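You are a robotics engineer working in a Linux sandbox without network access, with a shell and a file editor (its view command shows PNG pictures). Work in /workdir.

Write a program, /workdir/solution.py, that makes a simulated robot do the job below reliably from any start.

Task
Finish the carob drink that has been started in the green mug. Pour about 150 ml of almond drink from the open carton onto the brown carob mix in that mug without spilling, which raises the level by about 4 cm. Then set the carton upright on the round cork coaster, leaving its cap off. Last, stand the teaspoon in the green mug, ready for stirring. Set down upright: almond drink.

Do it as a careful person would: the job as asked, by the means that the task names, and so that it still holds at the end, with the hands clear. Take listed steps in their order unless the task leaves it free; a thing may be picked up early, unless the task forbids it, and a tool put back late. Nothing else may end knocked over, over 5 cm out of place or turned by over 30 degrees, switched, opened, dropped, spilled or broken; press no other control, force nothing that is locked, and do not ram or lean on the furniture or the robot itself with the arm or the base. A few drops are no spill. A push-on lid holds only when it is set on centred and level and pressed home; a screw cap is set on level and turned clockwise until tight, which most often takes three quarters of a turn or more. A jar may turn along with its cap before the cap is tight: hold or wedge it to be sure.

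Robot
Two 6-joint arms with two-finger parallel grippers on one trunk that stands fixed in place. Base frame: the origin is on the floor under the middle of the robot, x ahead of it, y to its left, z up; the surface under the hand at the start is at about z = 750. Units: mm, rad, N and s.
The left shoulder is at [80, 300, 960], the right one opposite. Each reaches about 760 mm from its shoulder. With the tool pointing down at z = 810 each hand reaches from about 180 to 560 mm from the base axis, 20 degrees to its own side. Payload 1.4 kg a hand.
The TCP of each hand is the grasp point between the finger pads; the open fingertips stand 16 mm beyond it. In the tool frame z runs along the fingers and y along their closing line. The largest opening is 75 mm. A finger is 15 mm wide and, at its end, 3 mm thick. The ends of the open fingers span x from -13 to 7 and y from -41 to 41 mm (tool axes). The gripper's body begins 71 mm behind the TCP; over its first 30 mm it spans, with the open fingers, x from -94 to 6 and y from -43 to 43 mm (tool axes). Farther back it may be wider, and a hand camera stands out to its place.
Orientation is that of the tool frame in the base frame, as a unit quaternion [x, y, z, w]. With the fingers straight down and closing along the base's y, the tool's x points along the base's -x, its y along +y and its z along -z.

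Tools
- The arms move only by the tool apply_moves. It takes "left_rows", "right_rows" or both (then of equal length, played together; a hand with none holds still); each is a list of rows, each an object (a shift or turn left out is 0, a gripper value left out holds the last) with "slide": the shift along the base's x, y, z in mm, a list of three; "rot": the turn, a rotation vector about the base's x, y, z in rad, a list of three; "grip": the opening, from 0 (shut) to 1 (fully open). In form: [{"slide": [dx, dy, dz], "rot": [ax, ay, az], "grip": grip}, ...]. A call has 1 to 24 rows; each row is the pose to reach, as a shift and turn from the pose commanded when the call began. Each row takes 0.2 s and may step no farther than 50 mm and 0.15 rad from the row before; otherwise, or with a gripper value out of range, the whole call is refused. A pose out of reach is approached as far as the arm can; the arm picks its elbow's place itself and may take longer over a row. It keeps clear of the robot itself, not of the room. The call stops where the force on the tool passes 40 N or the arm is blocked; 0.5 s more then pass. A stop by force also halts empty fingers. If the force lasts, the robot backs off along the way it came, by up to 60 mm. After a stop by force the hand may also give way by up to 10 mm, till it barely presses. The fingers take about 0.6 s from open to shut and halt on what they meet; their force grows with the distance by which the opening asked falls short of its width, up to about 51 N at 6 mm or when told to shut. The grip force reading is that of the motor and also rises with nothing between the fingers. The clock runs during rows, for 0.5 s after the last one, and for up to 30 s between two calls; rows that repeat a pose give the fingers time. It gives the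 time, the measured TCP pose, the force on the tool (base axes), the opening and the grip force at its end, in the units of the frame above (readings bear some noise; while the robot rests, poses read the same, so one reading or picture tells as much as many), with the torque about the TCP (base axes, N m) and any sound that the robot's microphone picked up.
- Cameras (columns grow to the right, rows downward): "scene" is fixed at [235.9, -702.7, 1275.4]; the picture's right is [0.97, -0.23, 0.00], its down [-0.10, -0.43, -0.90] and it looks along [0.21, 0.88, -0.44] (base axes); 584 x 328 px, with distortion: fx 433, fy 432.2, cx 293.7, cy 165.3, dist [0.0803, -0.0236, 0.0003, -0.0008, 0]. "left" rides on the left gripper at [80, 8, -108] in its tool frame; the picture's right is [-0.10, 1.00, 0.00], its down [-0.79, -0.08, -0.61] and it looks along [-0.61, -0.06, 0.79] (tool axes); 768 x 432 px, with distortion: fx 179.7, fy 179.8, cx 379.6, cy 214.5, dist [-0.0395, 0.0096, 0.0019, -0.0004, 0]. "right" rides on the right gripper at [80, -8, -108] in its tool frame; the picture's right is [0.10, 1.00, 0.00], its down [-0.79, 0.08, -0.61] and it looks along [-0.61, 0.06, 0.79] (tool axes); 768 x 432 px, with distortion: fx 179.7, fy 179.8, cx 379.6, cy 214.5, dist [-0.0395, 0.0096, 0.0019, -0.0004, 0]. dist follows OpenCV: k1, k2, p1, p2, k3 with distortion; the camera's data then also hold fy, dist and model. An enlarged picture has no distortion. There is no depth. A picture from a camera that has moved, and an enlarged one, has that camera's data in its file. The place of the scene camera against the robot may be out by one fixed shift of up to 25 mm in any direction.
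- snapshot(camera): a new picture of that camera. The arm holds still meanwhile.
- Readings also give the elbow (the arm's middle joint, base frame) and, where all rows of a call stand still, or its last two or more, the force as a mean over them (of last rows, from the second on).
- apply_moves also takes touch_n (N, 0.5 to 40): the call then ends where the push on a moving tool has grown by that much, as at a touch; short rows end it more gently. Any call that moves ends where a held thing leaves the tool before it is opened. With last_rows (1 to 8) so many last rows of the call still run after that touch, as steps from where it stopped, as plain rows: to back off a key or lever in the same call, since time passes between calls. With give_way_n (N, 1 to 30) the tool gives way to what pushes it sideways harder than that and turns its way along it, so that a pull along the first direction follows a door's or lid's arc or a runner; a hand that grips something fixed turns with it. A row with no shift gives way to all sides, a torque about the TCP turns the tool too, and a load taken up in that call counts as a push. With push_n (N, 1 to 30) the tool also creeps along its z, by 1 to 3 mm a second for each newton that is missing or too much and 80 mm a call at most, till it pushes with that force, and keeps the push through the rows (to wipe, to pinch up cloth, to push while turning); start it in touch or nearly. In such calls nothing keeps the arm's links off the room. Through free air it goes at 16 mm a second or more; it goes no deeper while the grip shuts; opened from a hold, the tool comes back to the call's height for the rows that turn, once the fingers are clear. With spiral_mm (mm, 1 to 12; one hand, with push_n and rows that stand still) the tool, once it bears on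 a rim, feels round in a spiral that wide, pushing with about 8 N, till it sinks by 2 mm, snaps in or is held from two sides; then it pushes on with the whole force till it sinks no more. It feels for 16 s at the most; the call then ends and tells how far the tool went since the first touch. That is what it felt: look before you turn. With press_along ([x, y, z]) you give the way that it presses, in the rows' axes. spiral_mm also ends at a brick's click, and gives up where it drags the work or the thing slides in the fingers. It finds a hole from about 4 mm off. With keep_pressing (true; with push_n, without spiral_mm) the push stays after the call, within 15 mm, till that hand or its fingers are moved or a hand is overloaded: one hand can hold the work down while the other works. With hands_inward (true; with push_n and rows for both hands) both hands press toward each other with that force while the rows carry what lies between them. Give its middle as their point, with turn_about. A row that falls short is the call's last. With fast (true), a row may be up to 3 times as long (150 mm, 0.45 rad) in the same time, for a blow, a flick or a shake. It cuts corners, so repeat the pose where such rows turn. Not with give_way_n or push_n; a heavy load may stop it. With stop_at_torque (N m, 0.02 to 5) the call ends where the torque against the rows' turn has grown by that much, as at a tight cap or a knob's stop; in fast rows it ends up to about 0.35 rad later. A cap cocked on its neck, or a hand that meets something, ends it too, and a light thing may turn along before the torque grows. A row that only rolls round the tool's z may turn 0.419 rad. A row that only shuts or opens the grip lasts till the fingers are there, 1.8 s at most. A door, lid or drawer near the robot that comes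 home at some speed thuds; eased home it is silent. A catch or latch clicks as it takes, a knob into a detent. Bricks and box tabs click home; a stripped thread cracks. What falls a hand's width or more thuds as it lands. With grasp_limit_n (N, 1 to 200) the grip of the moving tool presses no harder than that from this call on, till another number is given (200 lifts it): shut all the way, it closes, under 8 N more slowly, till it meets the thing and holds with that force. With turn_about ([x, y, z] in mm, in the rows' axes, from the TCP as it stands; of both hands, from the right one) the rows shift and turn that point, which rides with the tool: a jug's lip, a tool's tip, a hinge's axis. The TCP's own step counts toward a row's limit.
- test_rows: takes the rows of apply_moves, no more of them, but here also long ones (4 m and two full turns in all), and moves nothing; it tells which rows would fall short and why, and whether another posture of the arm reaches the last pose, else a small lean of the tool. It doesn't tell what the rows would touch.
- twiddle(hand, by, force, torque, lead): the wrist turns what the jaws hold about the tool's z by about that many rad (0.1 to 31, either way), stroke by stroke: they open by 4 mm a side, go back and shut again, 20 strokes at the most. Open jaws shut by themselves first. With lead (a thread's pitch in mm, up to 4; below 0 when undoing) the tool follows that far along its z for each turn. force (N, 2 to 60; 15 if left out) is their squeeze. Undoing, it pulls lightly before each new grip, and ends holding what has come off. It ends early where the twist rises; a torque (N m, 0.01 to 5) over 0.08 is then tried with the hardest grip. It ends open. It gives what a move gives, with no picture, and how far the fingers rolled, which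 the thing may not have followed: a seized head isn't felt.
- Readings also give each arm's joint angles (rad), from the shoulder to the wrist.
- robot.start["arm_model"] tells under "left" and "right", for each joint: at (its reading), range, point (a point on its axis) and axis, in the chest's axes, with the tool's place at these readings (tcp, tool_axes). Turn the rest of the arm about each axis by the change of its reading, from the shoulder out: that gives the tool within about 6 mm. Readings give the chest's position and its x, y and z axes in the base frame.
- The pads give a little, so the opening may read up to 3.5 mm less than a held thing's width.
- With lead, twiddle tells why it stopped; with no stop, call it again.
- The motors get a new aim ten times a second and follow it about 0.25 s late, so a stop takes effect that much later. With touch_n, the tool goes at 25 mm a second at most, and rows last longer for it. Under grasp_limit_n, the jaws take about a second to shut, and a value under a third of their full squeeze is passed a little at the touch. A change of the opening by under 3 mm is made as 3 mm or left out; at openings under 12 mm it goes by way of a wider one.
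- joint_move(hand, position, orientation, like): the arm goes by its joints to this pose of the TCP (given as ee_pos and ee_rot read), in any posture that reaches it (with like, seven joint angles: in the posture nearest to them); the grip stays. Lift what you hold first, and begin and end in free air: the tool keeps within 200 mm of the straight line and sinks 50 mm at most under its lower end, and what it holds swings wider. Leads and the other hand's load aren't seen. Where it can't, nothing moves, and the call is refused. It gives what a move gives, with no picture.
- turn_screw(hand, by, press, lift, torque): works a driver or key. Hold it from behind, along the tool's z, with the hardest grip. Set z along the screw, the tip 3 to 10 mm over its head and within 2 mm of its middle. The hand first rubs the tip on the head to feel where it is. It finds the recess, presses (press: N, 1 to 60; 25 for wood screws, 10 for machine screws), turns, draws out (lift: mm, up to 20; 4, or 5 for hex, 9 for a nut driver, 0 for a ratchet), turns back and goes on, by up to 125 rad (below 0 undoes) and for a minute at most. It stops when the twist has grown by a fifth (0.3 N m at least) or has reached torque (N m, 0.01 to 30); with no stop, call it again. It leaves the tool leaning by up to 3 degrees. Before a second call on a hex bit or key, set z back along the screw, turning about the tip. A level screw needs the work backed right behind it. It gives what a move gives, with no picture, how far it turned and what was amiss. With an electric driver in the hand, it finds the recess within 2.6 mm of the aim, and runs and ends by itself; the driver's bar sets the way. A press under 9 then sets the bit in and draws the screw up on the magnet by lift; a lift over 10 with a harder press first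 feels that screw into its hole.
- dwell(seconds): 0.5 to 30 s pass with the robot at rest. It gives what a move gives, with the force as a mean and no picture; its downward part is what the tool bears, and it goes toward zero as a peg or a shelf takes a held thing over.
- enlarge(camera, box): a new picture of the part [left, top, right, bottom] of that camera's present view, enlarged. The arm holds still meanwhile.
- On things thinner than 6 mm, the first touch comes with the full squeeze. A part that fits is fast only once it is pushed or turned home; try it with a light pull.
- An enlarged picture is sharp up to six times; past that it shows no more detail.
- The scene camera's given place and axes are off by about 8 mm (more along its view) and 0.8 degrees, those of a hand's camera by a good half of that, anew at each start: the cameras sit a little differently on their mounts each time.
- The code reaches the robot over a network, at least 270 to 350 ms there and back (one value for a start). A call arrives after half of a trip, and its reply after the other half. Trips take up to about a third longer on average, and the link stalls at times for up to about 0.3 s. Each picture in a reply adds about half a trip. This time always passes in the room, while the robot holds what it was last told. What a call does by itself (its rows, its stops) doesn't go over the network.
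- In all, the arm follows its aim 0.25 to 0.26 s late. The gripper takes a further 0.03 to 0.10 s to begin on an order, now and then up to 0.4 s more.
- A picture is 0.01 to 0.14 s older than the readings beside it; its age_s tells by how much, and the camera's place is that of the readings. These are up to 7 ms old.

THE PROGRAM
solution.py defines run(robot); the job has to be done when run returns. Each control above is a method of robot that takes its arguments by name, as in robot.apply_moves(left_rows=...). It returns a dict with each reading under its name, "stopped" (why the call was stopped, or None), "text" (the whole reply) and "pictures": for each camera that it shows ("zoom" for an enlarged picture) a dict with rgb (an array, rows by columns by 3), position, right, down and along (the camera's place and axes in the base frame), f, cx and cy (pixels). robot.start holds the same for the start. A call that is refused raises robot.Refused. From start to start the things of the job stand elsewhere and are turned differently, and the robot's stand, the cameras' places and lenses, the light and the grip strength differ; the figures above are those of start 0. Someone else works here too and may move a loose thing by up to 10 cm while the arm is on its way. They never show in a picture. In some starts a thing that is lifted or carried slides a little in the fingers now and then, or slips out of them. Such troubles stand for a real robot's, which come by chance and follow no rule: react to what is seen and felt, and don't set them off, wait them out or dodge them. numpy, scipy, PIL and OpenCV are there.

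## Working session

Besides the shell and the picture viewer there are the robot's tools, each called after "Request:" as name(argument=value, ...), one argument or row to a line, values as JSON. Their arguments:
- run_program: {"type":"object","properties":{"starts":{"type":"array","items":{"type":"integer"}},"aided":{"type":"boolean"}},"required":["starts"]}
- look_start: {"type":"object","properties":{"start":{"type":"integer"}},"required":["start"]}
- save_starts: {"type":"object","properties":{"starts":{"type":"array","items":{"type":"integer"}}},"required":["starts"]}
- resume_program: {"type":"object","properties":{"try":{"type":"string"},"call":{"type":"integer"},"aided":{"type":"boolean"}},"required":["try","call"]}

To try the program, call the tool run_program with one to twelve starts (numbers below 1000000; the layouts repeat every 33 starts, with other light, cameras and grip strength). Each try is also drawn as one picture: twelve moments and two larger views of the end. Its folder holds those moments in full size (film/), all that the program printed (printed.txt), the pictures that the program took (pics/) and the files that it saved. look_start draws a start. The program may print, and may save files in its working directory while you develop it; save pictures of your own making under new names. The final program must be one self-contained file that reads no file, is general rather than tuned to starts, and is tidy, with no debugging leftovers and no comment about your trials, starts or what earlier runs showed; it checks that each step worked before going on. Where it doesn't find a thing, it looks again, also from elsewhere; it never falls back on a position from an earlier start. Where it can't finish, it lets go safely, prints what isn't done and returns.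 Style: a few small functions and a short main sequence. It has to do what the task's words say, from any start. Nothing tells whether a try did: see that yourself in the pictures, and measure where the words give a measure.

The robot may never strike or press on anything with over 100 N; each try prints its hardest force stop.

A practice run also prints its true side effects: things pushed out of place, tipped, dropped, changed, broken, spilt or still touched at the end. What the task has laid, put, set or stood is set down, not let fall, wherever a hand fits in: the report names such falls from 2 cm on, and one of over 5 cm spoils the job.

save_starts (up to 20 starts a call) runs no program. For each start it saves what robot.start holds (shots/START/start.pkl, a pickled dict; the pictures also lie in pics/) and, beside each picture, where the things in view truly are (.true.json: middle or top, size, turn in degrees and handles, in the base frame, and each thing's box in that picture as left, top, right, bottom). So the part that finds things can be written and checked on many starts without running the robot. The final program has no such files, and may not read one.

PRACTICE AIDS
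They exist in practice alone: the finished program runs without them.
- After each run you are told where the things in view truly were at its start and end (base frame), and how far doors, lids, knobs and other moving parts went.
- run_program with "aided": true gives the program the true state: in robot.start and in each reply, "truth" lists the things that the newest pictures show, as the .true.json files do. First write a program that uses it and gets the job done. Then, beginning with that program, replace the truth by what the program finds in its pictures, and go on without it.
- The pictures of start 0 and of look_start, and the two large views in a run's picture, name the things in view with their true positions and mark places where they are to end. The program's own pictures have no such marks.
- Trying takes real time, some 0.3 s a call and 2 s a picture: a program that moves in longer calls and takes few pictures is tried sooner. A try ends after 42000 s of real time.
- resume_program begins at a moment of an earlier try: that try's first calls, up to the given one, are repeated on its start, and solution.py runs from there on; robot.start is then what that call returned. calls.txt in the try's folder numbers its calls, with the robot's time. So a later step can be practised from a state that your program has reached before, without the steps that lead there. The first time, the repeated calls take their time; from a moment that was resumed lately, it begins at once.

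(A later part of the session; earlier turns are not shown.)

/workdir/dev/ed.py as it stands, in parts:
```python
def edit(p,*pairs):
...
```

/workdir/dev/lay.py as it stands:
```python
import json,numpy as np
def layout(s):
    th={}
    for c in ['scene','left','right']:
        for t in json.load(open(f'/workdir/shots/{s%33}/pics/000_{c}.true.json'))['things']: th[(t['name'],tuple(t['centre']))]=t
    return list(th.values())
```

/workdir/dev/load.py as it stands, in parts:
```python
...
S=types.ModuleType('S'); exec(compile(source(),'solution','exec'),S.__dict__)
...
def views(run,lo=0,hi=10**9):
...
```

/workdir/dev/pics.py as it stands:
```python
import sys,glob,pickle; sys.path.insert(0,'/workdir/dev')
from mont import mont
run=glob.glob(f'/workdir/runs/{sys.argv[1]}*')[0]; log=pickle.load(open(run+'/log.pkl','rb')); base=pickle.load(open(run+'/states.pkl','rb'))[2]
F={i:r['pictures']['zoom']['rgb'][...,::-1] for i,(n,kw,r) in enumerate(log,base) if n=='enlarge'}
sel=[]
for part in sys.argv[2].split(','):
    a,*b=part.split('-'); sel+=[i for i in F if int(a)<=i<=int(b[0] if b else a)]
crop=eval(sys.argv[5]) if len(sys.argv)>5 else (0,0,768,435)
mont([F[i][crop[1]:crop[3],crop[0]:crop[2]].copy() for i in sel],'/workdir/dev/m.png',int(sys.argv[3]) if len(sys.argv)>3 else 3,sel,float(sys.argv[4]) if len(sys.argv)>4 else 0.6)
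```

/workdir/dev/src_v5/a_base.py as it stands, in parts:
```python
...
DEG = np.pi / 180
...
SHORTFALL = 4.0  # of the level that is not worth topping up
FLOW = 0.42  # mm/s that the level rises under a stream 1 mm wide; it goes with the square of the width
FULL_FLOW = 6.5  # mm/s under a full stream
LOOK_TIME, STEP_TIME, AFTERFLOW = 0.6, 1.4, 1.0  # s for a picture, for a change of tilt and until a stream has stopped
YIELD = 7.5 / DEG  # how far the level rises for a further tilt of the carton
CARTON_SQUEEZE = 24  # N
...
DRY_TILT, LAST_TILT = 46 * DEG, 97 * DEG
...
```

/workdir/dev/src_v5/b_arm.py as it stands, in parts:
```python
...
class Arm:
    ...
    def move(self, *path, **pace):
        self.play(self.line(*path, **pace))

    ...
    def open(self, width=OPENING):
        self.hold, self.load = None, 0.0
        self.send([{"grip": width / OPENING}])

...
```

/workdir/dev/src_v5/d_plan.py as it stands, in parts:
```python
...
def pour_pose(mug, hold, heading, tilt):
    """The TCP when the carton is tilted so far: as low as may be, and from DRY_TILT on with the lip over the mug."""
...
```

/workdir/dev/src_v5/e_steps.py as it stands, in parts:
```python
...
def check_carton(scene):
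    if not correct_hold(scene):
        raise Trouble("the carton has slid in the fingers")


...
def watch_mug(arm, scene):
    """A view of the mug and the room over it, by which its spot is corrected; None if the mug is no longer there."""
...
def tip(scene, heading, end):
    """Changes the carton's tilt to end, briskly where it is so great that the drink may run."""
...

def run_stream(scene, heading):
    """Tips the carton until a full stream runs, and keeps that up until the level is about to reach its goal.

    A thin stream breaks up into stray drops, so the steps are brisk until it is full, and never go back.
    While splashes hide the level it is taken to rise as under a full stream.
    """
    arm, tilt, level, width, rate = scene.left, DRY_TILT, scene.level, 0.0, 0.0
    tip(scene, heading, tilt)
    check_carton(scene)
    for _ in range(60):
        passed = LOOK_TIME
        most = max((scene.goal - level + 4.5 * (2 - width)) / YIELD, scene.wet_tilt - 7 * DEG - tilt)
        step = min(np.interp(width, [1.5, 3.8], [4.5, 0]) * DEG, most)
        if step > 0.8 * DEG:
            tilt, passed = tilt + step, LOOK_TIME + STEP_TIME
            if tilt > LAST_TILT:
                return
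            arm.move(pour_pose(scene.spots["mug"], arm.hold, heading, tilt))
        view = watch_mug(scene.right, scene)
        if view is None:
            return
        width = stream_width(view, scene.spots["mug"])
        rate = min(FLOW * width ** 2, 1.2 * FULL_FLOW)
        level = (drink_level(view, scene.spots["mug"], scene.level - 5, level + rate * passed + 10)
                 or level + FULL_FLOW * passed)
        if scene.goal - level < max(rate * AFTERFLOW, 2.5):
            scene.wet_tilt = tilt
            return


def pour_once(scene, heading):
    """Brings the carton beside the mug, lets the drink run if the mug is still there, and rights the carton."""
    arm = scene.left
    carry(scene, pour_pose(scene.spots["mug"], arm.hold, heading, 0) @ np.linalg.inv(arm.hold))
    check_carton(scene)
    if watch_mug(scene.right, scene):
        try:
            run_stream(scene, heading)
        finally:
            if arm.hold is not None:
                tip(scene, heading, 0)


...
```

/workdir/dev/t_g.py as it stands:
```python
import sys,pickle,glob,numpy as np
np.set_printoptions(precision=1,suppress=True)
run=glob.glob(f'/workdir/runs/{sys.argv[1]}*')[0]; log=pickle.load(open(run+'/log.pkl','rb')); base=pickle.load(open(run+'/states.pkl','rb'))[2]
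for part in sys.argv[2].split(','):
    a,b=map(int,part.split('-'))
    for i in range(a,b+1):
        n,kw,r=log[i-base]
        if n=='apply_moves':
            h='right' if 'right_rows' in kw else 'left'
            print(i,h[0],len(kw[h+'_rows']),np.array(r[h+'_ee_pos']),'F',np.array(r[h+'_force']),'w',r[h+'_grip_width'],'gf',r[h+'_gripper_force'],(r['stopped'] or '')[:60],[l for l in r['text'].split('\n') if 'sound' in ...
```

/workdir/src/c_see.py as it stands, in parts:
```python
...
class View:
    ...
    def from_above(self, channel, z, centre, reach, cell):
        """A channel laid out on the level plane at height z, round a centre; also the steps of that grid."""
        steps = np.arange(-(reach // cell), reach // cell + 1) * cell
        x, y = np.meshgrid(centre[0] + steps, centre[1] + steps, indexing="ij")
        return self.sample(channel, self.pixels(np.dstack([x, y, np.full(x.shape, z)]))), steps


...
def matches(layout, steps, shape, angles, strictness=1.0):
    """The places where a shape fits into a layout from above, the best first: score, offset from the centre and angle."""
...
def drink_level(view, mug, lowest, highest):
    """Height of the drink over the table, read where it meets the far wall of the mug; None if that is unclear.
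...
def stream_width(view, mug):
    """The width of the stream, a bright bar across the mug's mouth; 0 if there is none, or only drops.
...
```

```bash
cd /workdir/dev; cat > e1.py <<'EOF'
from ed import edit
edit('src/e_steps.py', ('def run_stream(', 'def pour_once('), '''def run_stream(scene, heading):
    """Tips the carton until a full stream runs, and keeps that up until the level is about to reach its goal.

    A thin stream breaks up into stray drops, so the steps are brisk until it is full, and never go back.
    While splashes hide the level it is taken to rise as under a full stream.
    """
    arm, tilt, level, width = scene.left, DRY_TILT, scene.level, 0.0
    tip(scene, heading, tilt)
    check_carton(scene)
    for _ in range(60):
        passed = LOOK_TIME
        most = max((scene.goal - level + 4.5 * (THIN_STREAM - width)) / YIELD, scene.wet_tilt - 7 * DEG - tilt)
        step = min(np.interp(width, [1.5, 3.65], [4.5, 0]) * DEG, most)
        if step > 0.5 * DEG:
            tilt, passed = tilt + step, LOOK_TIME + STEP_TIME
            if tilt > LAST_TILT:
                return
            arm.move(pour_pose(scene.spots["mug"], arm.hold, heading, tilt))
        view = watch_mug(scene.right, scene)
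        if view is None:
            return
        width = max(stream_width(view, scene.spots["mug"]), THIN_STREAM if width else 0.0)
        rate = min(FLOW * width ** 2, 1.2 * FULL_FLOW)
        seen = drink_level(view, scene.spots["mug"], scene.level - 3, level + rate * passed + 10)
        scene.level, level = seen or scene.level, seen or level + FULL_FLOW * passed
        if scene.goal - level < max(rate * AFTERFLOW, SHORTFALL):
            scene.wet_tilt = tilt
            return


''')
edit('src/a_base.py','''FULL_FLOW = 6.5  # mm/s under a full stream
LOOK_TIME, STEP_TIME, AFTERFLOW = 0.6, 1.4, 1.0 ''','''FULL_FLOW = 6.5  # mm/s under a full stream
THIN_STREAM = 2.0  # the width that is counted for a stream which has broken up into drops
LOOK_TIME, STEP_TIME, AFTERFLOW = 0.6, 1.4, 0.8 ''')
EOF
python3 e1.py; grep -n "wet_tilt\|self.level" ../src/*.py; cat ../runs/045_start243/printed.txt; grep -v "drink_level\|stream_width" ../runs/045_start243/trace.txt | sed -n 1,200p | awk -F'[][]' '$2>=78 && $2<=135' | cut -c1-170
```

```text
../src/d_plan.py:22:        self.level = self.goal = None  # of the drink in the mug
../src/d_plan.py:24:        self.wet_tilt = 0.0  # of the carton when the drink last ran
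../src/e_steps.py:245:        most = max((scene.goal - level + 4.5 * (THIN_STREAM - width)) / YIELD, scene.wet_tilt - 7 * DEG - tilt)
../src/e_steps.py:260:            scene.wet_tilt = tilt
[43] read_level True 23.9 goal 63.9
[79] read_level True 68.8 goal 63.9
set_carton_on_coaster: the carton has slid in the fingers
[87] !! left hand out of reach, approached as far as the arm can row 8 (row 8: the arm would meet the other arm; short by 4.0 mm and 0.017 rad)
[90] !! left hand out of reach, approached as far as the arm can row 3 (row 3: the arm would meet the other arm; short by 11.0 mm and 0.0 rad)
[92] !! left hand out of reach, approached as far as the arm can row 1 (row 1: the arm would meet the other arm; short by 23.0 mm and 0.0 rad)
set_carton_on_coaster: the carton has slid in the fingers
set_carton_on_coaster: the carton has slid in the fingers
set_carton_on_coaster: the carton has slid in the fingers
Done: the level has risen by 45 mm, the carton is on the coaster and the spoon stands in the mug.
[79] read_level True 68.8 goal 63.9
[79] > set_carton_on_coaster t=
[81] slid_hold [ 0.  0. 10.] -1.2deg
[81] check_carton tilt 0.5 load 7.6 w 58.0
[82] carry droop 0.19 off [ 2. -2.  5.] tilt 0.6 load 7.0 w 58.0
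[83] slid_hold [ 0.  0. 22.] -3.7deg
[83] check_carton raised the carton has slid in the fingers
[83] set_carton_on_coaster raised the carton has slid in the fingers
[83] > let_go t=
[84] slid_hold [ 0.  0. 22.] -3.9deg
[86] lift_carton tilt 0.3 load 7.1 w 58.0 droop 0.19
[87] !! left hand out of reach, approached as far as the arm can row 8 (row 8: the arm would meet the other arm; short by 4.0 mm and 0.017 rad)
[87] carry droop 0.16 off [2. 2. 0.] tilt 0.6 load 7.1 w 58.0
[90] !! left hand out of reach, approached as far as the arm can row 3 (row 3: the arm would meet the other arm; short by 11.0 mm and 0.0 rad)
[90] set_down [585. 238.] aim [579. 240.]
[92] !! left hand out of reach, approached as far as the arm can row 1 (row 1: the arm would meet the other arm; short by 23.0 mm and 0.0 rad)
[96] > set_carton_on_coaster t=181.1
[98] sight left coaster [700. 219.] 
[98] > take_carton t=
[101] sight left carton [586. 237.] 
[109] grasp_carton True pitch 18 hold-grip [-1.  0. -2.] w 58.3
[111] lift_carton tilt 3.6 load 0.1 w 58.0 droop 0.03
[113] slid_hold [ 0.  0. 53.] -7.6deg
[113] check_carton raised the carton has slid in the fingers
[113] set_carton_on_coaster raised the carton has slid in the fingers
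[113] > let_go t=
[114] slid_hold [ 0.  0. 53.] -7.6deg
[117] set_down [580. 222.] aim [583. 223.]
[121] > set_carton_on_coaster t=229.8
[123] sight left coaster [701. 217.] 
[123] > take_carton t=
[126] sight left carton [588. 229.] 
[134] grasp_carton True pitch 18 hold-grip [-1. -0.  0.] w 58.0
```

```bash
cd /workdir/dev; cat > e1.py <<'EOF'
from ed import edit
edit('src/e_steps.py', '''    arm, tilt, level, width = scene.left, DRY_TILT, scene.level, 0.0
''','''    arm, tilt, width = scene.left, DRY_TILT, 0.0
    level = last_seen = scene.level
''','''scene.level - 3, level + rate''','''last_seen - 3, level + rate''','''        scene.level, level = seen or scene.level, seen or level + FULL_FLOW * passed
''','''        level, last_seen = seen or level + FULL_FLOW * passed, seen or last_seen
''')
EOF
python3 e1.py; grep -v "drink_level\|stream_width" ../runs/045_start243/trace.txt | awk -F'[][]' '$2>=134 || $2<50' | cut -c1-150 | grep -v sight; python3 t_g.py 045_start243 106-113
```

```text
[0] > survey t=0.0
[27] survey [('coaster', ''), ('mug', ''), ('carton', ''), True, True]
[27] > pour_drink t=54.4
[27] > take_carton t=54.4
[38] grasp_carton True pitch 18 hold-grip [-0.  0. -1.] w 58.3
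[40] lift_carton tilt 0.2 load 9.4 w 58.0 droop 0.20
[41] get_ready_to_pour heading -25
[42] slid_hold [0. 0. 7.] -0.7deg
[42] check_carton tilt 0.9 load 9.4 w 58.0
[43] read_level True 23.9 goal 63.9
[44] carry droop 0.23 off [-0. -1. -2.] tilt 0.4 load 9.8 w 58.0
[45] slid_hold [0. 0. 7.] -0.7deg
[45] check_carton tilt 0.5 load 9.8 w 58.0
[48] slid_hold [ 0.  0. 10.] -1.2deg
[48] check_carton tilt 46.4 load 9.7 w 58.3
[134] grasp_carton True pitch 18 hold-grip [-1. -0.  0.] w 58.0
[136] lift_carton tilt 5.5 load 0.4 w 58.6 droop 0.04
[138] slid_hold False
[138] check_carton raised the carton has slid in the fingers
[138] set_carton_on_coaster raised the carton has slid in the fingers
[138] > let_go t=
[139] slid_hold False
[141] lift_carton tilt 0.2 load 7.3 w 58.3 droop 0.16
[142] carry droop 0.16 off [ 1.  0. -1.] tilt 0.3 load 7.5 w 58.3
[145] set_down [586. 231.] aim [587. 228.]
[149] > set_carton_on_coaster t=287.0
[151] > take_carton t=
[162] grasp_carton True pitch 18 hold-grip [ 0.  0. -1.] w 58.3
[164] lift_carton tilt 4.8 load 0.1 w 58.6 droop 0.03
[166] slid_hold [ 0.  0. 54.] -7.5deg
[166] check_carton raised the carton has slid in the fingers
[166] set_carton_on_coaster raised the carton has slid in the fingers
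[166] > let_go t=
[167] slid_hold [ 0.  0. 54.] -7.5deg
[170] set_down [571. 219.] aim [578. 219.]
[174] > set_carton_on_coaster t=336.0
[176] > take_carton t=
[187] grasp_carton True pitch 18 hold-grip [-1.  0. -1.] w 58.0
[189] lift_carton tilt 0.3 load 7.2 w 58.0 droop 0.15
[191] slid_hold [ 0.  0. -0.] -0.1deg
[191] check_carton tilt 0.3 load 7.2 w 58.0
[192] carry droop 0.20 off [-1. -2. -3.] tilt 0.3 load 7.5 w 58.0
[193] slid_hold [0. 0. 0.] -0.1deg
[193] check_carton tilt 0.4 load 7.5 w 58.0
[194] coaster_near [-0.  4.] 0.75
[197] set_down [701. 222.] aim [700. 222.]
[201] coaster_near [ 1. -0.] 0.57
[201] > stand_spoon t=
[202] > take_spoon t=390.1
[204] handle_offset None
[206] spoon score 0.78
[208] spoon score 0.88
[211] spoon score 0.83
[218] touch_down off [ 2. -0. -3.]
[220] grasp_spoon True z [ 26.   0. -97.] w 5.6
[228] touch_down off [ 2.  1. -2.]
[230] lay_spoon [ 536. -248.]
[232] spoon score 0.93
[234] spoon score 0.93
[237] spoon score 0.80
[244] touch_down off [ 1.  1. -3.]
[246] grasp_spoon True z [ 34.  -0. -94.] w 7.1
[249] handle_offset 55.0
[255] newcomer 346 [-2. -2. 33.] expect [-4. -5. 37.] tilt 80.8 load 0.0 w 7.1
[261] newcomer 214 [ 16.  13. -19.]
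106 l 6 [577.7 228.1 876.3] F [-0.2 -0.1  1.1] w 75.0 gf 0.0  []
107 l 2 [578.4 228.4 865.8] F [ 1.2 -0.8  1.4] w 75.0 gf 0.2  []
108 l 1 [577.9 229.6 865.4] F [-1.  -1.   2.8] w 58.3 gf 20.1  []
110 l 12 [590.8 228.3 912.4] F [ 3.  -1.8  0.4] w 58.9 gf 19.7  []
111 l 5 [583.8 228.9 913.2] F [ 4.4 -1.8  1.2] w 58.0 gf 20.6  []
112 r 16 [542.9  46.  993. ] F [-8.1 -6.3 -1.8] w 45.9 gf 0.1  []
```

```bash
cd /workdir; grep -h "slid_hold" runs/04[45]*/trace.txt -c | tr '\n' ' '; for r in runs/04[45]*; do echo -n "${r: -3}: "; grep "slid_hold" $r/trace.txt | sed 's/.*slid_hold//; s/\[ *[-0-9.]* *[-0-9.]* *//; s/\.\]//; s/deg//' | tr '\n' ';'; echo; done; python3 - <<'EOF'
import glob,pickle
for run in sorted(glob.glob('runs/04[45]*')):
    log=pickle.load(open(run+'/log.pkl','rb'))
    print(run[-3:],[(round(r['left_gripper_force'],1),r['left_grip_width']) for n,kw,r in log if kw.get('grasp_limit_n')==24],[(round(r['right_gripper_force'],1),r['right_grip_width']) for n,kw,r in log if kw.get('grasp_limit_n')==200])
EOF
```

```text
8 5 8 5 5 5 8 10 5 8 8 8 5 5 5 10 14 5 140:  -0 -0.1; 4 1.3; 4 1.3; 4 1.2; 4 1.2; 4 1.2; 11 5.6; 11 5.6;
154:  0 -1.2; 0 -1.2; 0 -1.2; 0 -1.2; 0 -1.2;
175:  0 -0.0; 0 -0.0; 0 -0.0; 0 -0.0; 0 0.0; 0 0.0; 0 0.0; 0 0.0;
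197:  0 -0.2; 0 -0.2; 0 -0.2; 0 -0.1; 0 -0.1;
213:  0 -0.1; 0 -0.1; 0 -0.2; 0 -0.2; 0 -0.2;
228:  -0 -0.2; -0 -0.2; -0 -0.2; 2 1.0; 2 1.0;
231:  0 0.3; 0 0.4; 0 0.3; 0 0.3; 0 0.3; 0 0.1; 1 0.3; 1 0.1;
232:  False; False; 0 -0.5; 0 -0.6; 0 -0.7; 0 -0.6; 0 -0.7; 0 -0.7; 9 1.9; 9 1.9;
233:  0 -0.2; 0 -0.2; 0 -0.2; 7 3.8; 7 3.7;
234:  0 0.2; 0 0.4; -0 -0.3; -0 -0.2; 0 -0.1; -0 -0.4; 0 0.9; 0 0.2;
235:  -0 -0.0; 0 -0.0; 6 0.5; 10 -0.0; 10 -0.0; 10 -0.0; 10 0.0; 10 0.0;
236:  -0 -0.0; -0 -0.2; -0 -0.1; -0 0.0; -0 -0.0; -0 0.1; -0 0.3; -0 0.1;
237:  0 0.1; 0 0.0; 0 -0.0; 0 0.1; 0 0.2;
238:  0 0.1; 0 0.1; 0 -0.4; 0 0.0; 0 -0.3;
240:  0 -0.0; 0 -0.0; 0 -0.0; 0 -0.0; 0 -0.0;
242:  -0 -0.0; -0 -0.0; 0 -0.1; 0 -0.0; 0 -0.0; 0 -0.0; 7 13.3; 7 13.3; 0 -0.0; 0 -0.0;
243:  7 -0.7; 7 -0.7; 10 -1.2; 10 -1.2; 22 -3.7; 22 -3.9; 53 -7.6; 53 -7.6; False; False; 54 -7.5; 54 -7.5; -0 -0.1; 0 -0.1;
244:  -0 -0.3; -0 -0.4; -0 -0.5; -0 -0.5; -0 -0.6;
140 [(24.0, 58.4)] [(51.1, 5.6), (50.8, 7.2)]
154 [(19.5, 58.9)] [(43.7, 0.0), (44.4, 0.0), (58.8, 7.4)]
175 [(19.8, 58.4)] [(50.9, 5.9), (50.9, 7.4), (51.4, 7.0), (51.2, 7.0)]
197 [(19.7, 62.1), (21.4, 58.5)] [(42.7, 0.0), (57.9, 5.7), (57.9, 6.0), (58.2, 7.3)]
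213 [(20.3, 58.5)] [(52.5, 5.8), (52.5, 7.5)]
228 [(19.6, 58.3)] [(54.6, 5.7), (53.7, 7.3)]
231 [(19.7, 58.2)] [(50.9, 7.6)]
232 [(20.5, 58.6), (21.2, 58.2)] [(58.8, 5.8), (58.7, 7.4), (59.3, 7.0), (59.0, 6.6), (59.1, 8.2), (59.1, 8.0)]
233 [(22.1, 58.5)] [(38.4, 0.0), (49.6, 5.7), (49.7, 7.2)]
234 [(19.9, 58.5), (19.7, 58.2)] [(55.6, 7.3)]
235 [(21.4, 58.5)] [(57.0, 7.0)]
236 [(19.9, 58.8)] [(53.4, 6.8), (54.2, 7.4)]
237 [(24.4, 58.2)] [(51.8, 6.0), (51.8, 7.0)]
238 [(23.9, 58.5)] [(50.7, 6.6), (51.4, 7.5)]
240 [(21.4, 58.2)] [(56.6, 7.2)]
242 [(23.5, 64.4), (22.2, 58.4), (23.0, 58.4)] [(49.9, 7.3)]
243 [(21.2, 58.3), (20.1, 58.3), (20.2, 58.0), (19.1, 58.3), (21.9, 58.0)] [(55.4, 5.6), (54.7, 7.1)]
244 [(22.5, 57.8)] [(50.6, 6.5), (51.6, 7.2)]
```

```bash
cd /workdir/dev; cat ../runs/045_start232/printed.txt; grep -v "drink_level\|stream_width" ../runs/045_start232/trace.txt | awk -F'[][]' '$2>=145' | cut -c1-150 | grep -v "spoon score"; echo; grep -v "drink_level\|stream_width" ../runs/045_start235/trace.txt | awk -F'[][]' '$2>=112' | cut -c1-190; ls ../runs/045_start232/film
```

```text
pour_drink: the carton has slid in the fingers
[66] read_level True 22.6 goal 62.6
[99] read_level True 54.8 goal 62.6
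[102] read_level True 54.5 goal 62.6
[133] read_level True 60.6 goal 62.6
[192] !! stopped stopped in row 4 (right hand): the held thing left the tool; the commanded 
stand_spoon: the right hand lost what it held
[220] !! stopped stopped in row 22 (right hand): the held thing left the tool; the commanded
[220] !! heard thud
stand_spoon: the right hand lost what it held
[272] !! stopped stopped in row 5 (right hand): the held thing left the tool; the commanded 
stand_spoon: the right hand lost what it held
Done: the level has risen by 38 mm, the carton is on the coaster and the spoon stands in the mug.
[145] sight left carton [597.  49.] 
[145] coaster_near [ 0. -0.] 0.47
[145] > stand_spoon t=
[146] > take_spoon t=266.2
[148] sight right mug [451.  -5.] 
[148] handle_offset -85.0
[150] sight right spoon [ 403. -254.] 
[152] sight right spoon [ 404. -258.] 
[155] sight right spoon [ 404. -256.] 
[162] touch_down off [ 2. -0. -5.]
[164] grasp_spoon True z [   0.    0. -100.] w 5.8
[173] touch_down off [-2.  0. -5.]
[175] lay_spoon [ 404. -258.]
[177] sight right spoon [ 400. -253.] 
[179] sight right spoon [ 402. -253.] 
[182] sight right spoon [ 403. -255.] 
[189] touch_down off [ 1.  0. -5.]
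[191] grasp_spoon True z [ 34.  -0. -94.] w 7.4
[192] !! stopped stopped in row 4 (right hand): the held thing left the tool; the commanded 
[192] take_spoon raised the right hand lost what it held
[192] stand_spoon raised the right hand lost what it held
[192] > let_go t=345.1
[196] > stand_spoon t=353.8
[197] > take_spoon t=355.1
[199] sight right mug [450.  -5.] 
[199] handle_offset -85.0
[201] sight right spoon [ 385. -256.] 
[203] sight right spoon [ 385. -259.] 
[206] sight right spoon [ 388. -258.] 
[213] touch_down off [ 0. -0. -5.]
[215] grasp_spoon True z [ 34.  -0. -94.] w 7.0
[218] sight left mug [450.  -5.] 
[218] handle_offset -85.0
[220] !! stopped stopped in row 22 (right hand): the held thing left the tool; the commanded
[220] !! heard thud
[220] stand_spoon raised the right hand lost what it held
[220] > let_go t=400.9
[224] > stand_spoon t=410.4
[225] > take_spoon t=411.7
[227] sight right mug [450.  -4.] 
[227] handle_offset -85.0
[229] sight right spoon [ 510. -226.] 
[231] sight right spoon [ 510. -228.] 
[234] sight right spoon [ 506. -222.] 
[241] touch_down off [ 1.  1. -5.]
[243] grasp_spoon True z [-26.   0. -97.] w 6.6
[253] touch_down off [-1. -0. -5.]
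[255] lay_spoon [ 510. -228.]
[257] sight right spoon [ 504. -232.] 
[259] sight right spoon [ 506. -238.] 
[262] sight right spoon [ 506. -234.] 
[269] touch_down off [-2.  1. -5.]
[271] grasp_spoon True z [ 34.  -0. -94.] w 8.2
[272] !! stopped stopped in row 5 (right hand): the held thing left the tool; the commanded 
[272] take_spoon raised the right hand lost what it held
[272] stand_spoon raised the right hand lost what it held
[272] > let_go t=492.1
[276] > stand_spoon t=500.5
[277] > take_spoon t=501.9
[279] sight right mug [449.  -5.] 
[279] handle_offset -85.0
[281] sight right spoon [ 506. -272.] 
[283] sight right spoon NONE
[285] sight right spoon NONE
[287] sight right spoon [ 508. -274.] 
[289] sight right spoon NONE
[291] sight right spoon [ 510. -279.] 
[293] sight right spoon [ 508. -274.] 
[296] sight right spoon [ 509. -272.] 
[303] touch_down off [-2.  0. -5.]
[305] grasp_spoon True z [ 17.  -0. -98.] w 8.0
[308] sight left mug [451.  -4.] 
[308] handle_offset -85.0
[313] newcomer 220 [-2. -2. 40.] expect [-7. -6. 39.] tilt 81.2 load 0.0 w 7.8
[319] newcomer 618 [  6.   4. -24.]

[115] sight left carton [461. 127.] 
[115] coaster_near [ 0. -0.] 0.60
[115] > stand_spoon t=
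[116] > take_spoon t=195.3
[118] sight right mug [411.   5.] 
[118] handle_offset -100.0
[120] spoon score 0.40
[120] sight right spoon NONE
[122] spoon score 0.24
[122] sight right spoon NONE
[124] spoon score 0.74
[124] sight right spoon [ 244. -221.] 
[125] !! right hand out of reach, approached as far as the arm can row 1 (row 1: the arm would meet the robot's body; short by 28.0 mm and 0.087 rad)
[126] spoon score 0.71
[126] sight right spoon [ 246. -222.] 
[129] spoon score 0.93
[129] sight right spoon [ 246. -222.] 
[135] touch_down off [-0.  0. -3.]
[137] grasp_spoon True z [ 34.  -0. -94.] w 7.0
[140] sight left mug [409.   7.] 
[140] handle_offset -100.0
[145] newcomer 230 [ 5.  5. 44.] expect [-5. -5. 41.] tilt 81.2 load 0.0 w 7.4
[151] newcomer 133 [28. 25. -7.]
00_0s.png
01_31s.png
02_76s.png
03_101s.png
04_127s.png
05_164s.png
06_196s.png
07_244s.png
08_306s.png
09_382s.png
10_476s.png
11_582s.png
```

View /workdir/runs/045_start232/film.png

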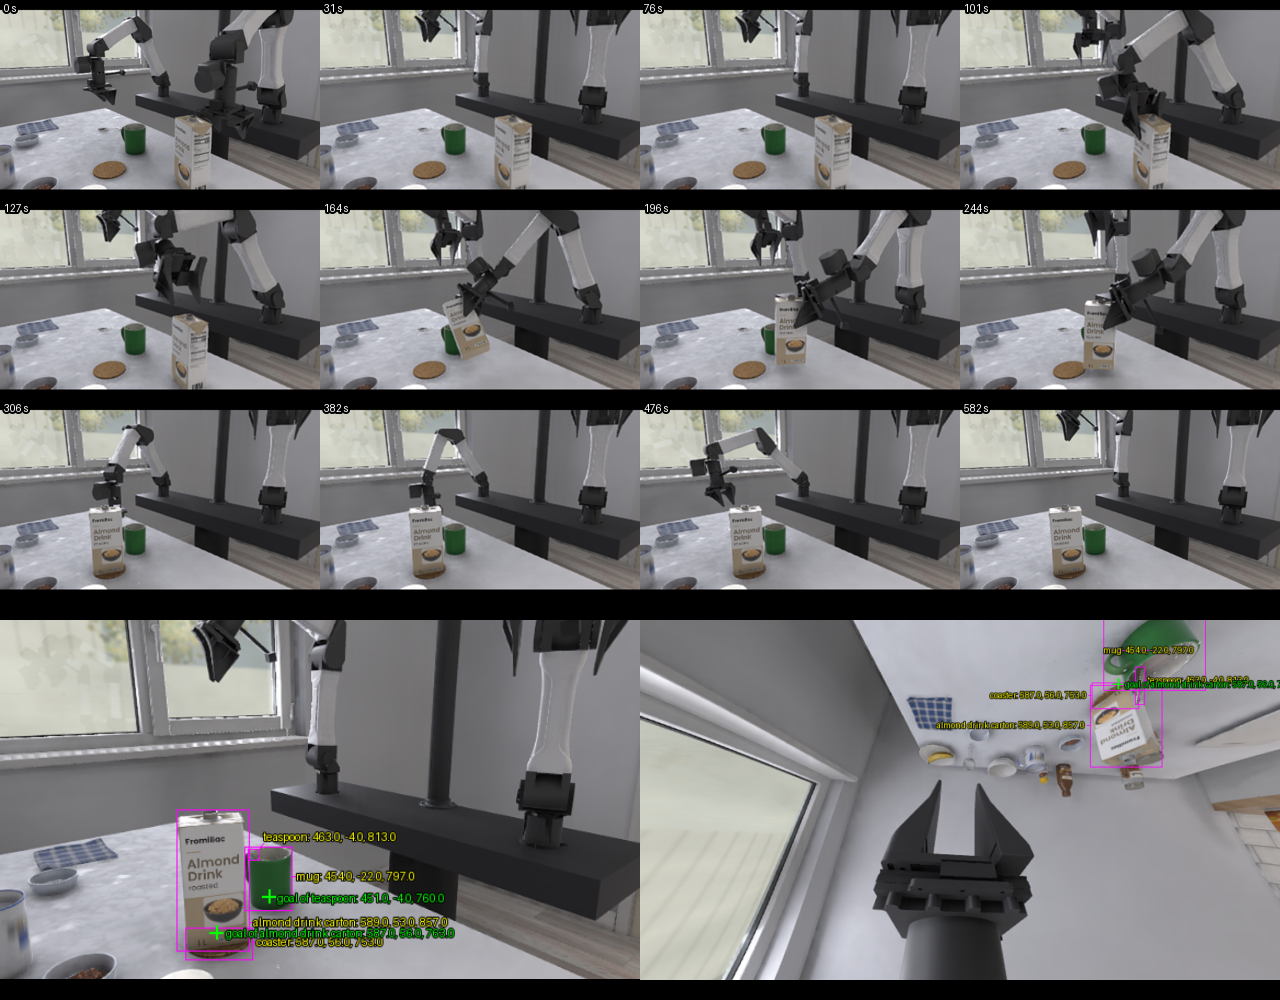

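```bash
cd /workdir/dev; python3 pics.py 045_start232 "281-319" 4 0.46; sed -n 1,153p ../src/d_plan.py
```

```text
# ---------------------------------------------------------------- planning

# Where to look first
WORK_AREA = np.array([(280, -160, 750), (280, -160, 850), (280, 400, 750), (280, 400, 950), (760, -100, 750),
                      (760, 320, 750), (680, 320, 950)])
USUAL_SPOTS = {"mug": (480, 0), "coaster": (560, 150), "carton": (460, 230), "spoon": (430, -170)}
SEARCH_SHIFTS = [np.zeros(3), *(160 * ring(np.array([0, 180, 240, 300, 120, 60]) * DEG))]
CARTON_POINTS = lattice(np.linspace(-45, 45, 7), [-30, 30], np.linspace(0, CARTON[2], 28))
SPOON_POINTS = lattice([-60, -20, 20, 60], [0], [0])
HAND_POINTS = np.vstack([lattice(np.linspace(-94, 10, 7), [-58, 58], [-58]), lattice([-40, 7], [-45, 45], [-20]),
                         lattice(np.linspace(-94, 6, 5), [-45, 45], [-75, -100]),
                         lattice([65, 95], [-10, 25], [-122, -94])])


class Scene:
    """The arms and what is known of the things."""

    def __init__(self, robot):
        self.left, self.right = self.arms = [Arm(robot, name) for name in SIDE]
        self.spots = {}  # name: (x, y, yaw) for the things that stand free
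        self.handle = np.zeros(2)  # from the mug's axis to its handle; zero while that may be anywhere round it
        self.level = self.goal = None  # of the drink in the mug
        self.weight = USUAL_WEIGHT  # of the carton
        self.wet_tilt = 0.0  # of the carton when the drink last ran
        self.first_view = self.first_hold = None  # of the carton in the fingers

    def other(self, arm):
        return self.right if arm is self.left else self.left

    def room(self, balls, ignore=()):
        """The least distance of balls (x, y, z, radius) from the table, the robot's platform and the things."""
        x, y, z, radius = balls.T
        gaps = [np.where(z < 930, np.maximum(x - 150, z - 900), np.inf)] + ([] if "table" in ignore else [z - TABLE])
        for name, offset, reach, top in (("mug", 0, MUG_OUTER + 2, MUG_TOP), ("carton", 0, 55, TABLE + SPOUT_TOP + 6),
                                         ("mug", self.handle, MUG_REACH - np.hypot(*self.handle), MUG_TOP - 5)):
            if name in self.spots and name not in ignore:
                gaps.append(np.maximum(apart((x, y), self.spots[name][:2] + offset) - reach, z - top))
        return (np.min(gaps, axis=0) - radius).min()

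    def ease(self, arm, poses, load=0.0, ignore=(), fingers=True):
        """How comfortably the arm takes all these poses, as a joint margin; below zero if it cannot."""
        worst = 0.3
        for T in poses:
            worst = min(worst, arm.margin(T, load))
            if worst < 0:
                break
            balls = arm.body(arm.solve(T))
            worst = min(worst, self.room(balls if fingers else balls[:-4], ignore) / 150)
        return worst


def best(options, what):
    """The option with the greatest merit, without that merit, which comes first in each."""
    option = max(options, key=lambda option: option[0], default=None)
    if option is None:
        raise Trouble(f"no way was found to {what}")
    return option[1:]


def viewpoints(arm, scene, target, azimuth, distance, elevations, swept=None, screen=None):
    """Postures in which the camera has a free view of a target, first those that are nearest to the given place.

    The arm keeps away from the balls that the other arm will sweep through, and looks past those of a screen.
    """
    swept = scene.other(arm).bulk() if swept is None else swept
    screen = swept if screen is None else screen
    changes = lattice(np.arange(-80, 81, 20) * DEG, (np.array(elevations) - elevations[0]) * DEG,
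                      [0, -50, 60, 130, 200], [0, -0.22], [0, -0.4, 0.4, -0.75, 0.75], [0, -0.6, 0.6])
    for turned, raised, farther, nod, pan, roll in changes[np.argsort(abs(changes) @ [1.4, 3, 0.006, 1, 1.5, 0.3])]:
        heading, pitch = azimuth + turned + np.pi, elevations[0] * DEG + raised
        eye = target - (distance + farther) * pointing(heading, pitch)[:, 2]
        R = pointing(heading, pitch, roll) @ turn("x", pan) @ turn("y", 0.11 - nod)
        T = pose(eye - R @ arm.mount[:3, 3], R)
        if arm.margin(T) > 0.08:
            balls, line = arm.body(arm.solve(T)), np.c_[np.linspace(eye, target, 16)[:-4], np.full(12, 15.0)]
            if gap(balls, swept) > 50 and scene.room(balls) > 35 and min(gap(line, screen), scene.room(line)) > 0:
                yield arm.solve(T)


def carton_grip(pitch, askew=0.0):
    """The TCP in the carton's frame when the fingers hold its broad faces from a narrow side, pitched down.

    Fingers that come askew reach only just past the corners.
    """
    pitches = np.array([18, 30, 45, 60, 90]) * DEG
    depth, drop = np.interp(pitch, pitches, [34, 28, 28, 33, 45]), np.interp(pitch, pitches, [72, 66, 52, 44, 40])
    if abs(askew) > 12 * DEG:
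        depth = 8 - 16 * np.cos(pitch) + CARTON[1] / 2 * np.sin(abs(askew))
    face = pose([-CARTON[0] / 2, 0, CARTON[2] - drop], turn("z", askew))
    return face @ pose([depth, -np.clip(depth * np.tan(askew), -4, 4), 0], pointing(0, pitch))


def hover(T):
    """T raised until the fingertips are clear of a standing carton's top."""
    return above(T, TABLE + CARTON[2] + 32 - T[2, 3])


def grip_ease(scene, frame, grip, load=HEAVIEST):
    """How comfortably the left hand comes down over a carton that stands at frame, and bears a load."""
    arm, T = scene.left, frame @ grip
    arm.load_point = place(np.linalg.inv(grip), CARTON_MIDDLE)
    return min(scene.ease(arm, [T, above(T, CARRY_HEIGHT)], load, ["carton"]), arm.margin(hover(T)))


def pouring_grips(scene, spot):
    """The flat grips, fit for pouring, that can be taken on a carton at spot: (merit, frame, grip)."""
    for pitch, flip in itertools.product(POUR_PITCHES, (0, np.pi)):
        frame, grip = standing(spot[0], spot[1], spot[2] + flip), carton_grip(pitch)
        comfort = grip_ease(scene, frame, grip)
        if comfort > 0.05:
            yield min(comfort, 0.15) - 0.5 * (pitch - POUR_PITCHES[0]), frame, grip


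def facings(scene, spot):
    """The ways that a carton at spot could face, by how well it can then be gripped for pouring: (merit, yaw)."""
    for change in np.arange(-60, 61, 10) * DEG:
        yaw = bearing(scene.left.shoulder, spot) + change
        comfort = grip_ease(scene, standing(spot[0], spot[1], yaw), carton_grip(POUR_PITCHES[0]))
        yield min(comfort, 0.13) - 0.01 * abs(change), yaw


def turning_grips(scene, spot):
    """Grips with which a carton at spot can be turned to face a better way: (merit, frame, grip, turn)."""
    x, y, yaw = spot
    facing, = best(facings(scene, spot), "turn the carton")
    for pitch, flip, askew in lattice(np.arange(20, 91, 10), (0, 180), (0, 9, 15, 19, 23)) * DEG:
        wanted = wrap(facing - yaw - flip)
        frame, askew = standing(x, y, yaw + flip), askew * np.sign(wanted)
        comfort = grip_ease(scene, frame, carton_grip(pitch, askew), 0)
        if comfort < 0.04 or abs(wanted) > 120 * DEG:
            continue
        further = np.clip(wanted - askew, -45 * DEG, 45 * DEG)
        grip = carton_grip(pitch, askew)
        if min(grip_ease(scene, frame @ standing(0, 0, further * part, 0), grip, 0) for part in (0.5, 1)) > 0.04:
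            yield min(comfort, 0.12) - 0.5 * abs(askew) - 0.03 * abs(wanted), frame, grip, further


def upright(frame):
    """The frame of a carton at carrying height, straightened up about its middle."""
    return standing(*place(frame, CARTON_MIDDLE)[:2], spot_of(frame)[2], TABLE + CARRY_HEIGHT)


def carried(arm, frame, load):
    """The TCP for carrying the carton at a frame, leant forward where its weight would make the wrist droop too far."""
    T = frame @ arm.hold
    for lean in np.arange(0.02, 0.29, 0.02):
        leant = frame @ pose(CARTON_MIDDLE + CARTON[0] / 2 * lean * UP, turn("y", lean)) @ pose(-CARTON_MIDDLE) @ arm.hold
        if arm.droop(T, load) < MOST_DROOP or arm.margin(leant, load) < 0.02:
            break
        T = leant
    return T
```

View /workdir/dev/m.png

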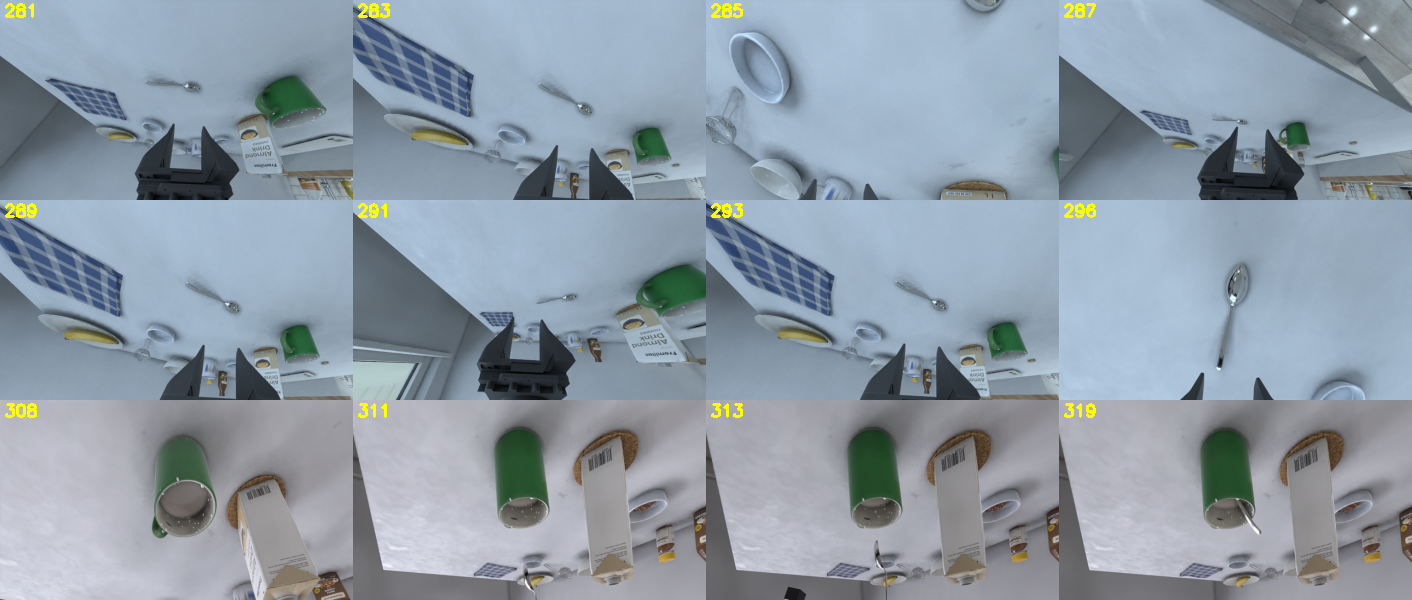

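```bash
cd /workdir; for r in runs/04[45]*; do echo -n "${r: -3}: "; grep "spoon score" $r/trace.txt | sed 's/ spoon score //; s/\[//; s/\]/:/' | tr '\n' ' '; echo; done; sed -n 189,269p src/d_plan.py; cat dev/harness.py 2>/dev/null | head -5; ls dev
```

```text
140: 130:0.80 132:0.87 135:0.89 155:0.88 157:0.88 161:0.88 
154: 96:0.90 98:0.88 101:0.93 113:0.89 115:0.90 118:0.91 127:0.90 129:0.89 132:0.88 
175: 123:0.91 125:0.91 128:0.79 144:0.87 146:0.89 149:0.88 167:0.93 169:0.93 172:0.89 189:0.83 191:0.85 194:0.77 
197: 118:0.69 120:0.85 123:0.89 132:0.87 134:0.83 137:0.83 153:0.87 155:0.84 158:0.79 176:0.74 178:0.81 181:0.67 
213: 93:0.86 95:0.79 98:0.78 115:0.93 117:0.91 120:0.90 
228: 94:0.88 96:0.86 99:0.70 118:0.83 120:0.88 123:0.81 
231: 124:0.90 126:0.91 129:0.90 
232: 150:0.95 152:0.91 155:0.89 177:0.91 179:0.93 182:0.85 201:0.94 203:0.96 206:0.86 229:0.67 231:0.87 234:0.92 257:0.86 259:0.86 262:0.74 281:0.89 283:0.47 285:0.35 287:0.80 289:0.44 291:0.83 293:0.83 296:0.73 
233: 94:0.68 96:0.86 99:0.88 112:0.90 114:0.84 117:0.82 138:0.87 140:0.86 144:0.89 
234: 137:0.60 139:0.86 142:0.81 
235: 120:0.40 122:0.24 124:0.74 126:0.71 129:0.93 
236: 127:0.38 129:0.34 131:0.84 133:0.88 136:0.84 157:0.90 159:0.91 162:0.84 
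237: 89:0.83 91:0.92 94:0.87 114:0.84 116:0.88 120:0.88 
238: 96:0.82 98:0.77 101:0.76 119:0.84 121:0.88 124:0.83 
240: 98:0.38 100:0.17 102:0.81 104:0.81 107:0.92 
242: 170:0.86 172:0.86 175:0.89 
243: 206:0.78 208:0.88 211:0.83 232:0.93 234:0.93 237:0.80 
244: 98:0.70 100:0.78 103:0.75 121:0.84 123:0.87 126:0.89 
def spoon_grip(along, heading, pitch):
    """The TCP in the spoon's frame when the fingertips stand on the table on either side of the handle."""
    R = pointing(heading, pitch)
    lowest = min(([7, 0, 16], [-8, 0, 16]), key=lambda corner: (R @ corner)[2])
    return pose([along, 0, 0] - R @ lowest, R)


def over_spoon(T):
    """Where the hand waits over a grip T on the spoon; with flat fingers it keeps back, so as to see all of the spoon."""
    return pose(120 * UP - 110 * (T[2, 0] < 0) * T[:3, 2] * [1, 1, 0]) @ T


def spoon_ease(scene, frame, grip):
    T = frame @ grip
    return scene.ease(scene.right, [above(T, -8), above(T, 60), over_spoon(T)], ignore=["table"])


def standing_grips(scene, spot):
    """Grips on the handle's end with the camera on the bowl's side, fit to stand the spoon up: (merit, frame, grip)."""
    for pitch in np.array([100, 110, 120]) * DEG:
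        grip = spoon_grip(-48, np.pi, pitch)
        comfort = spoon_ease(scene, standing(*spot), grip)
        if comfort > 0.05:
            yield min(comfort, 0.2) - 0.2 * abs(pitch - 110 * DEG), standing(*spot), grip


def spoon_lays(scene, spot, bare):
    """Frames on the bare table where the spoon would offer a standing grip, or lie nearer the arm: (merit, frame)."""
    shoulder = scene.right.shoulder
    for shift, way in [(0, 0), *lattice([45, 95, 150], np.arange(0, 360, 45) * DEG)]:
        middle = np.r_[spot[:2], 0] + shift * ring(np.array(way))
        nearer = apart(spot, shoulder) - apart(middle, shoulder)
        if nearer < -40 or (shift and bare(np.linspace(spot * [1, 1, 0], middle, 30)).min() < 22):
            continue
        for yaw in np.arange(0, 360, 15) * DEG:
            frame = standing(middle[0], middle[1], yaw)
            room = bare(place(frame, SPOON_POINTS)).min()
            if room > 25:
                offer = max((merit for merit, _, _ in standing_grips(scene, (middle[0], middle[1], yaw))), default=0)
                if offer > 0.11 or nearer > 40:
                    yield offer + min(room, 50) / 500 + (nearer - 1.2 * shift) / 4000, frame


def relaying_grips(scene, spot, bare):
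    """Grips with which the spoon can be laid better: (merit, frame, grip, new frame).

    Fingers that come askew turn the spoon as they shut, for which it needs room.
    """
    frame, lays = standing(*spot), sorted(spoon_lays(scene, spot, bare), key=lambda lay: -lay[0])
    for heading, pitch, askew in lattice([0, 180], [48, 60, 75, 90, 105, 120], [0, -15, 15, -30, 30, -42, 42]) * DEG:
        grip = spoon_grip(-20, heading + askew, pitch)
        comfort, hold = min(spoon_ease(scene, frame, grip), 0.15), square(grip)
        room = bare(place(frame @ grip @ np.linalg.inv(hold), SPOON_POINTS)).min()
        for merit, lay in lays if comfort > 0.05 and (room > 15 or not askew) else ():
            if spoon_ease(scene, lay, hold) > 0.08:
                yield merit + comfort - 0.2 * abs(askew) - 0.1 * abs(pitch - np.pi / 2), frame, grip, lay
                break


def spoon_in_mug(mug, heading):
    """The spoon's frame when it stands on the bottom of the mug, leaning a little along a heading."""
    R = turn("z", heading) @ turn("y", 10 * DEG) @ turn("z", np.pi) @ turn("y", np.pi / 2)
    return pose(np.r_[mug[:2], TABLE + 9] - 9 * ring(np.array(heading)) - R @ SPOON_TIP, R)


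def backed_off(T):
    """T drawn back along the fingers and up, clear of the mug and the spoon in it."""
    return above(T @ pose([0, 0, -60]), 30)


def spoon_headings(scene):
    """Headings with which the held spoon can be lowered into the mug: (merit, heading)."""
    arm, mug = scene.right, scene.spots["mug"]
    for change in np.arange(-90, 91, 10) * DEG:
        heading = bearing(arm.shoulder, mug) + change
        T = spoon_in_mug(mug, heading) @ arm.hold
        comfort = scene.ease(arm, [T, above(T, 115), backed_off(T)], fingers=False)
        if comfort > 0.03:
            yield comfort - 0.03 * abs(change), heading



import pickle, os, traceback
np.set_printoptions(precision=0, suppress=True, linewidth=200)
NAMES = {'carton': 'almond drink carton', 'mug': 'mug', 'coaster': 'coaster', 'spoon': 'teaspoon'}
REC = None
D.pkl
R.pkl
SP.pkl
__pycache__
after.py
calls.py
clear.py
cmd.py
cmd2.py
dev_rot.py
e1.py
e2.py
e3.py
ed.py
errfit.py
exp_head.py
feas.py
fp.py
fric.py
harness.py
kin.py
lay.py
load.py
m.png
m0.png
m1.png
m117.png
m2.png
m205.png
mk.sh
mkpour.py
mont.py
ov.py
pd.py
pics.py
pour.pkl
pours.py
replay.py
resume.txt
rows.py
rp.py
show.py
spoonviews.pkl
src_v1
src_v2
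src_v3
src_v4
src_v5
stiff.py
stiff2.py
streams.pkl
summ.py
survey.py
t.py
t2.py
t3.py
t_c.py
t_c2.py
t_c3.py
t_c4.py
t_c5.py
t_cal.py
t_cam.py
t_det.py
t_g.py
t_lev.py
t_m.py
t_m2.py
t_m3.py
t_plan.py
t_s1.py
t_s2.py
t_s3.py
t_s4.py
t_s5.py
t_s6.py
t_slid.py
t_sp.pkl
t_sp.py
t_sp2.py
t_spoon.py
t_spoon2.py
t_spoon3.py
t_str.py
t_str2.py
t_x.py
tr.py
traces.py
truecam.py
x1.py
x2.py
x3.py
x4.py
x5.py
x6.py
x7.py
xlib.py
```

```bash
cd /workdir/dev; cat > t.py <<'EOF'
from load import *
import cv2
np.set_printoptions(precision=2,suppress=True)
V,P=views('045_start232',229,296); ims=[]
for i in (229,283,289,293):
    v=V[i]; centre=np.array([506,-272.]) if i>229 else np.array([400,-250.]); angles=np.arange(0,360,5)*S.DEG
    for cell,span in ((2.5,200),(1.0,100)):
        layout, steps = v.from_above("busy", 757, centre, span, cell)
        disc = cv2.getStructuringElement(cv2.MORPH_ELLIPSE, (int(12 / cell) + 1,) * 2)
        solid = cv2.morphologyEx(np.nan_to_num(layout), cv2.MORPH_CLOSE, disc)
        M=list(S.matches(solid, steps, S.spoon_shape, angles, strictness=2.2)); print(i,cell,[(round(float(s),2),(centre+o).round().tolist(),round(a/S.DEG)) for s,o,a in M[:3]])
        s,o,a=M[0]; centre=centre+o; angles=a+np.arange(-4,5)*S.DEG
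        ims.append(cv2.resize(np.uint8(255*solid),(330,330)))
cv2.imwrite('m.png',np.vstack([np.hstack(ims[::2]),np.hstack(ims[1::2])]))
EOF
python3 t.py
```

```text
229 2.5 [(0.64, [510.0, -228.0], 165), (0.55, [535.0, -148.0], 20), (0.5, [600.0, -92.0], 240)]
229 1.0 [(0.67, [510.0, -226.0], 167), (0.35, [610.0, -142.0], 169), (0.24, [475.0, -220.0], 161)]
283 2.5 [(0.79, [508.0, -277.0], 100), (0.78, [638.0, -457.0], 180), (0.45, [526.0, -187.0], 240)]
283 1.0 [(0.84, [508.0, -276.0], 99), (0.14, [518.0, -342.0], 104), (0.06, [530.0, -375.0], 96)]
289 2.5 [(0.8, [636.0, -457.0], 180), (0.76, [508.0, -280.0], 100), (0.44, [521.0, -187.0], 245)]
289 1.0 [(0.46, [642.0, -543.0], 177), (0.41, [644.0, -456.0], 183), (0.27, [681.0, -544.0], 184)]
293 2.5 [(0.78, [508.0, -274.0], 100), (0.72, [641.0, -460.0], 175), (0.45, [521.0, -184.0], 245)]
293 1.0 [(0.83, [508.0, -274.0], 99), (0.13, [516.0, -340.0], 104), (0.06, [528.0, -372.0], 96)]
```

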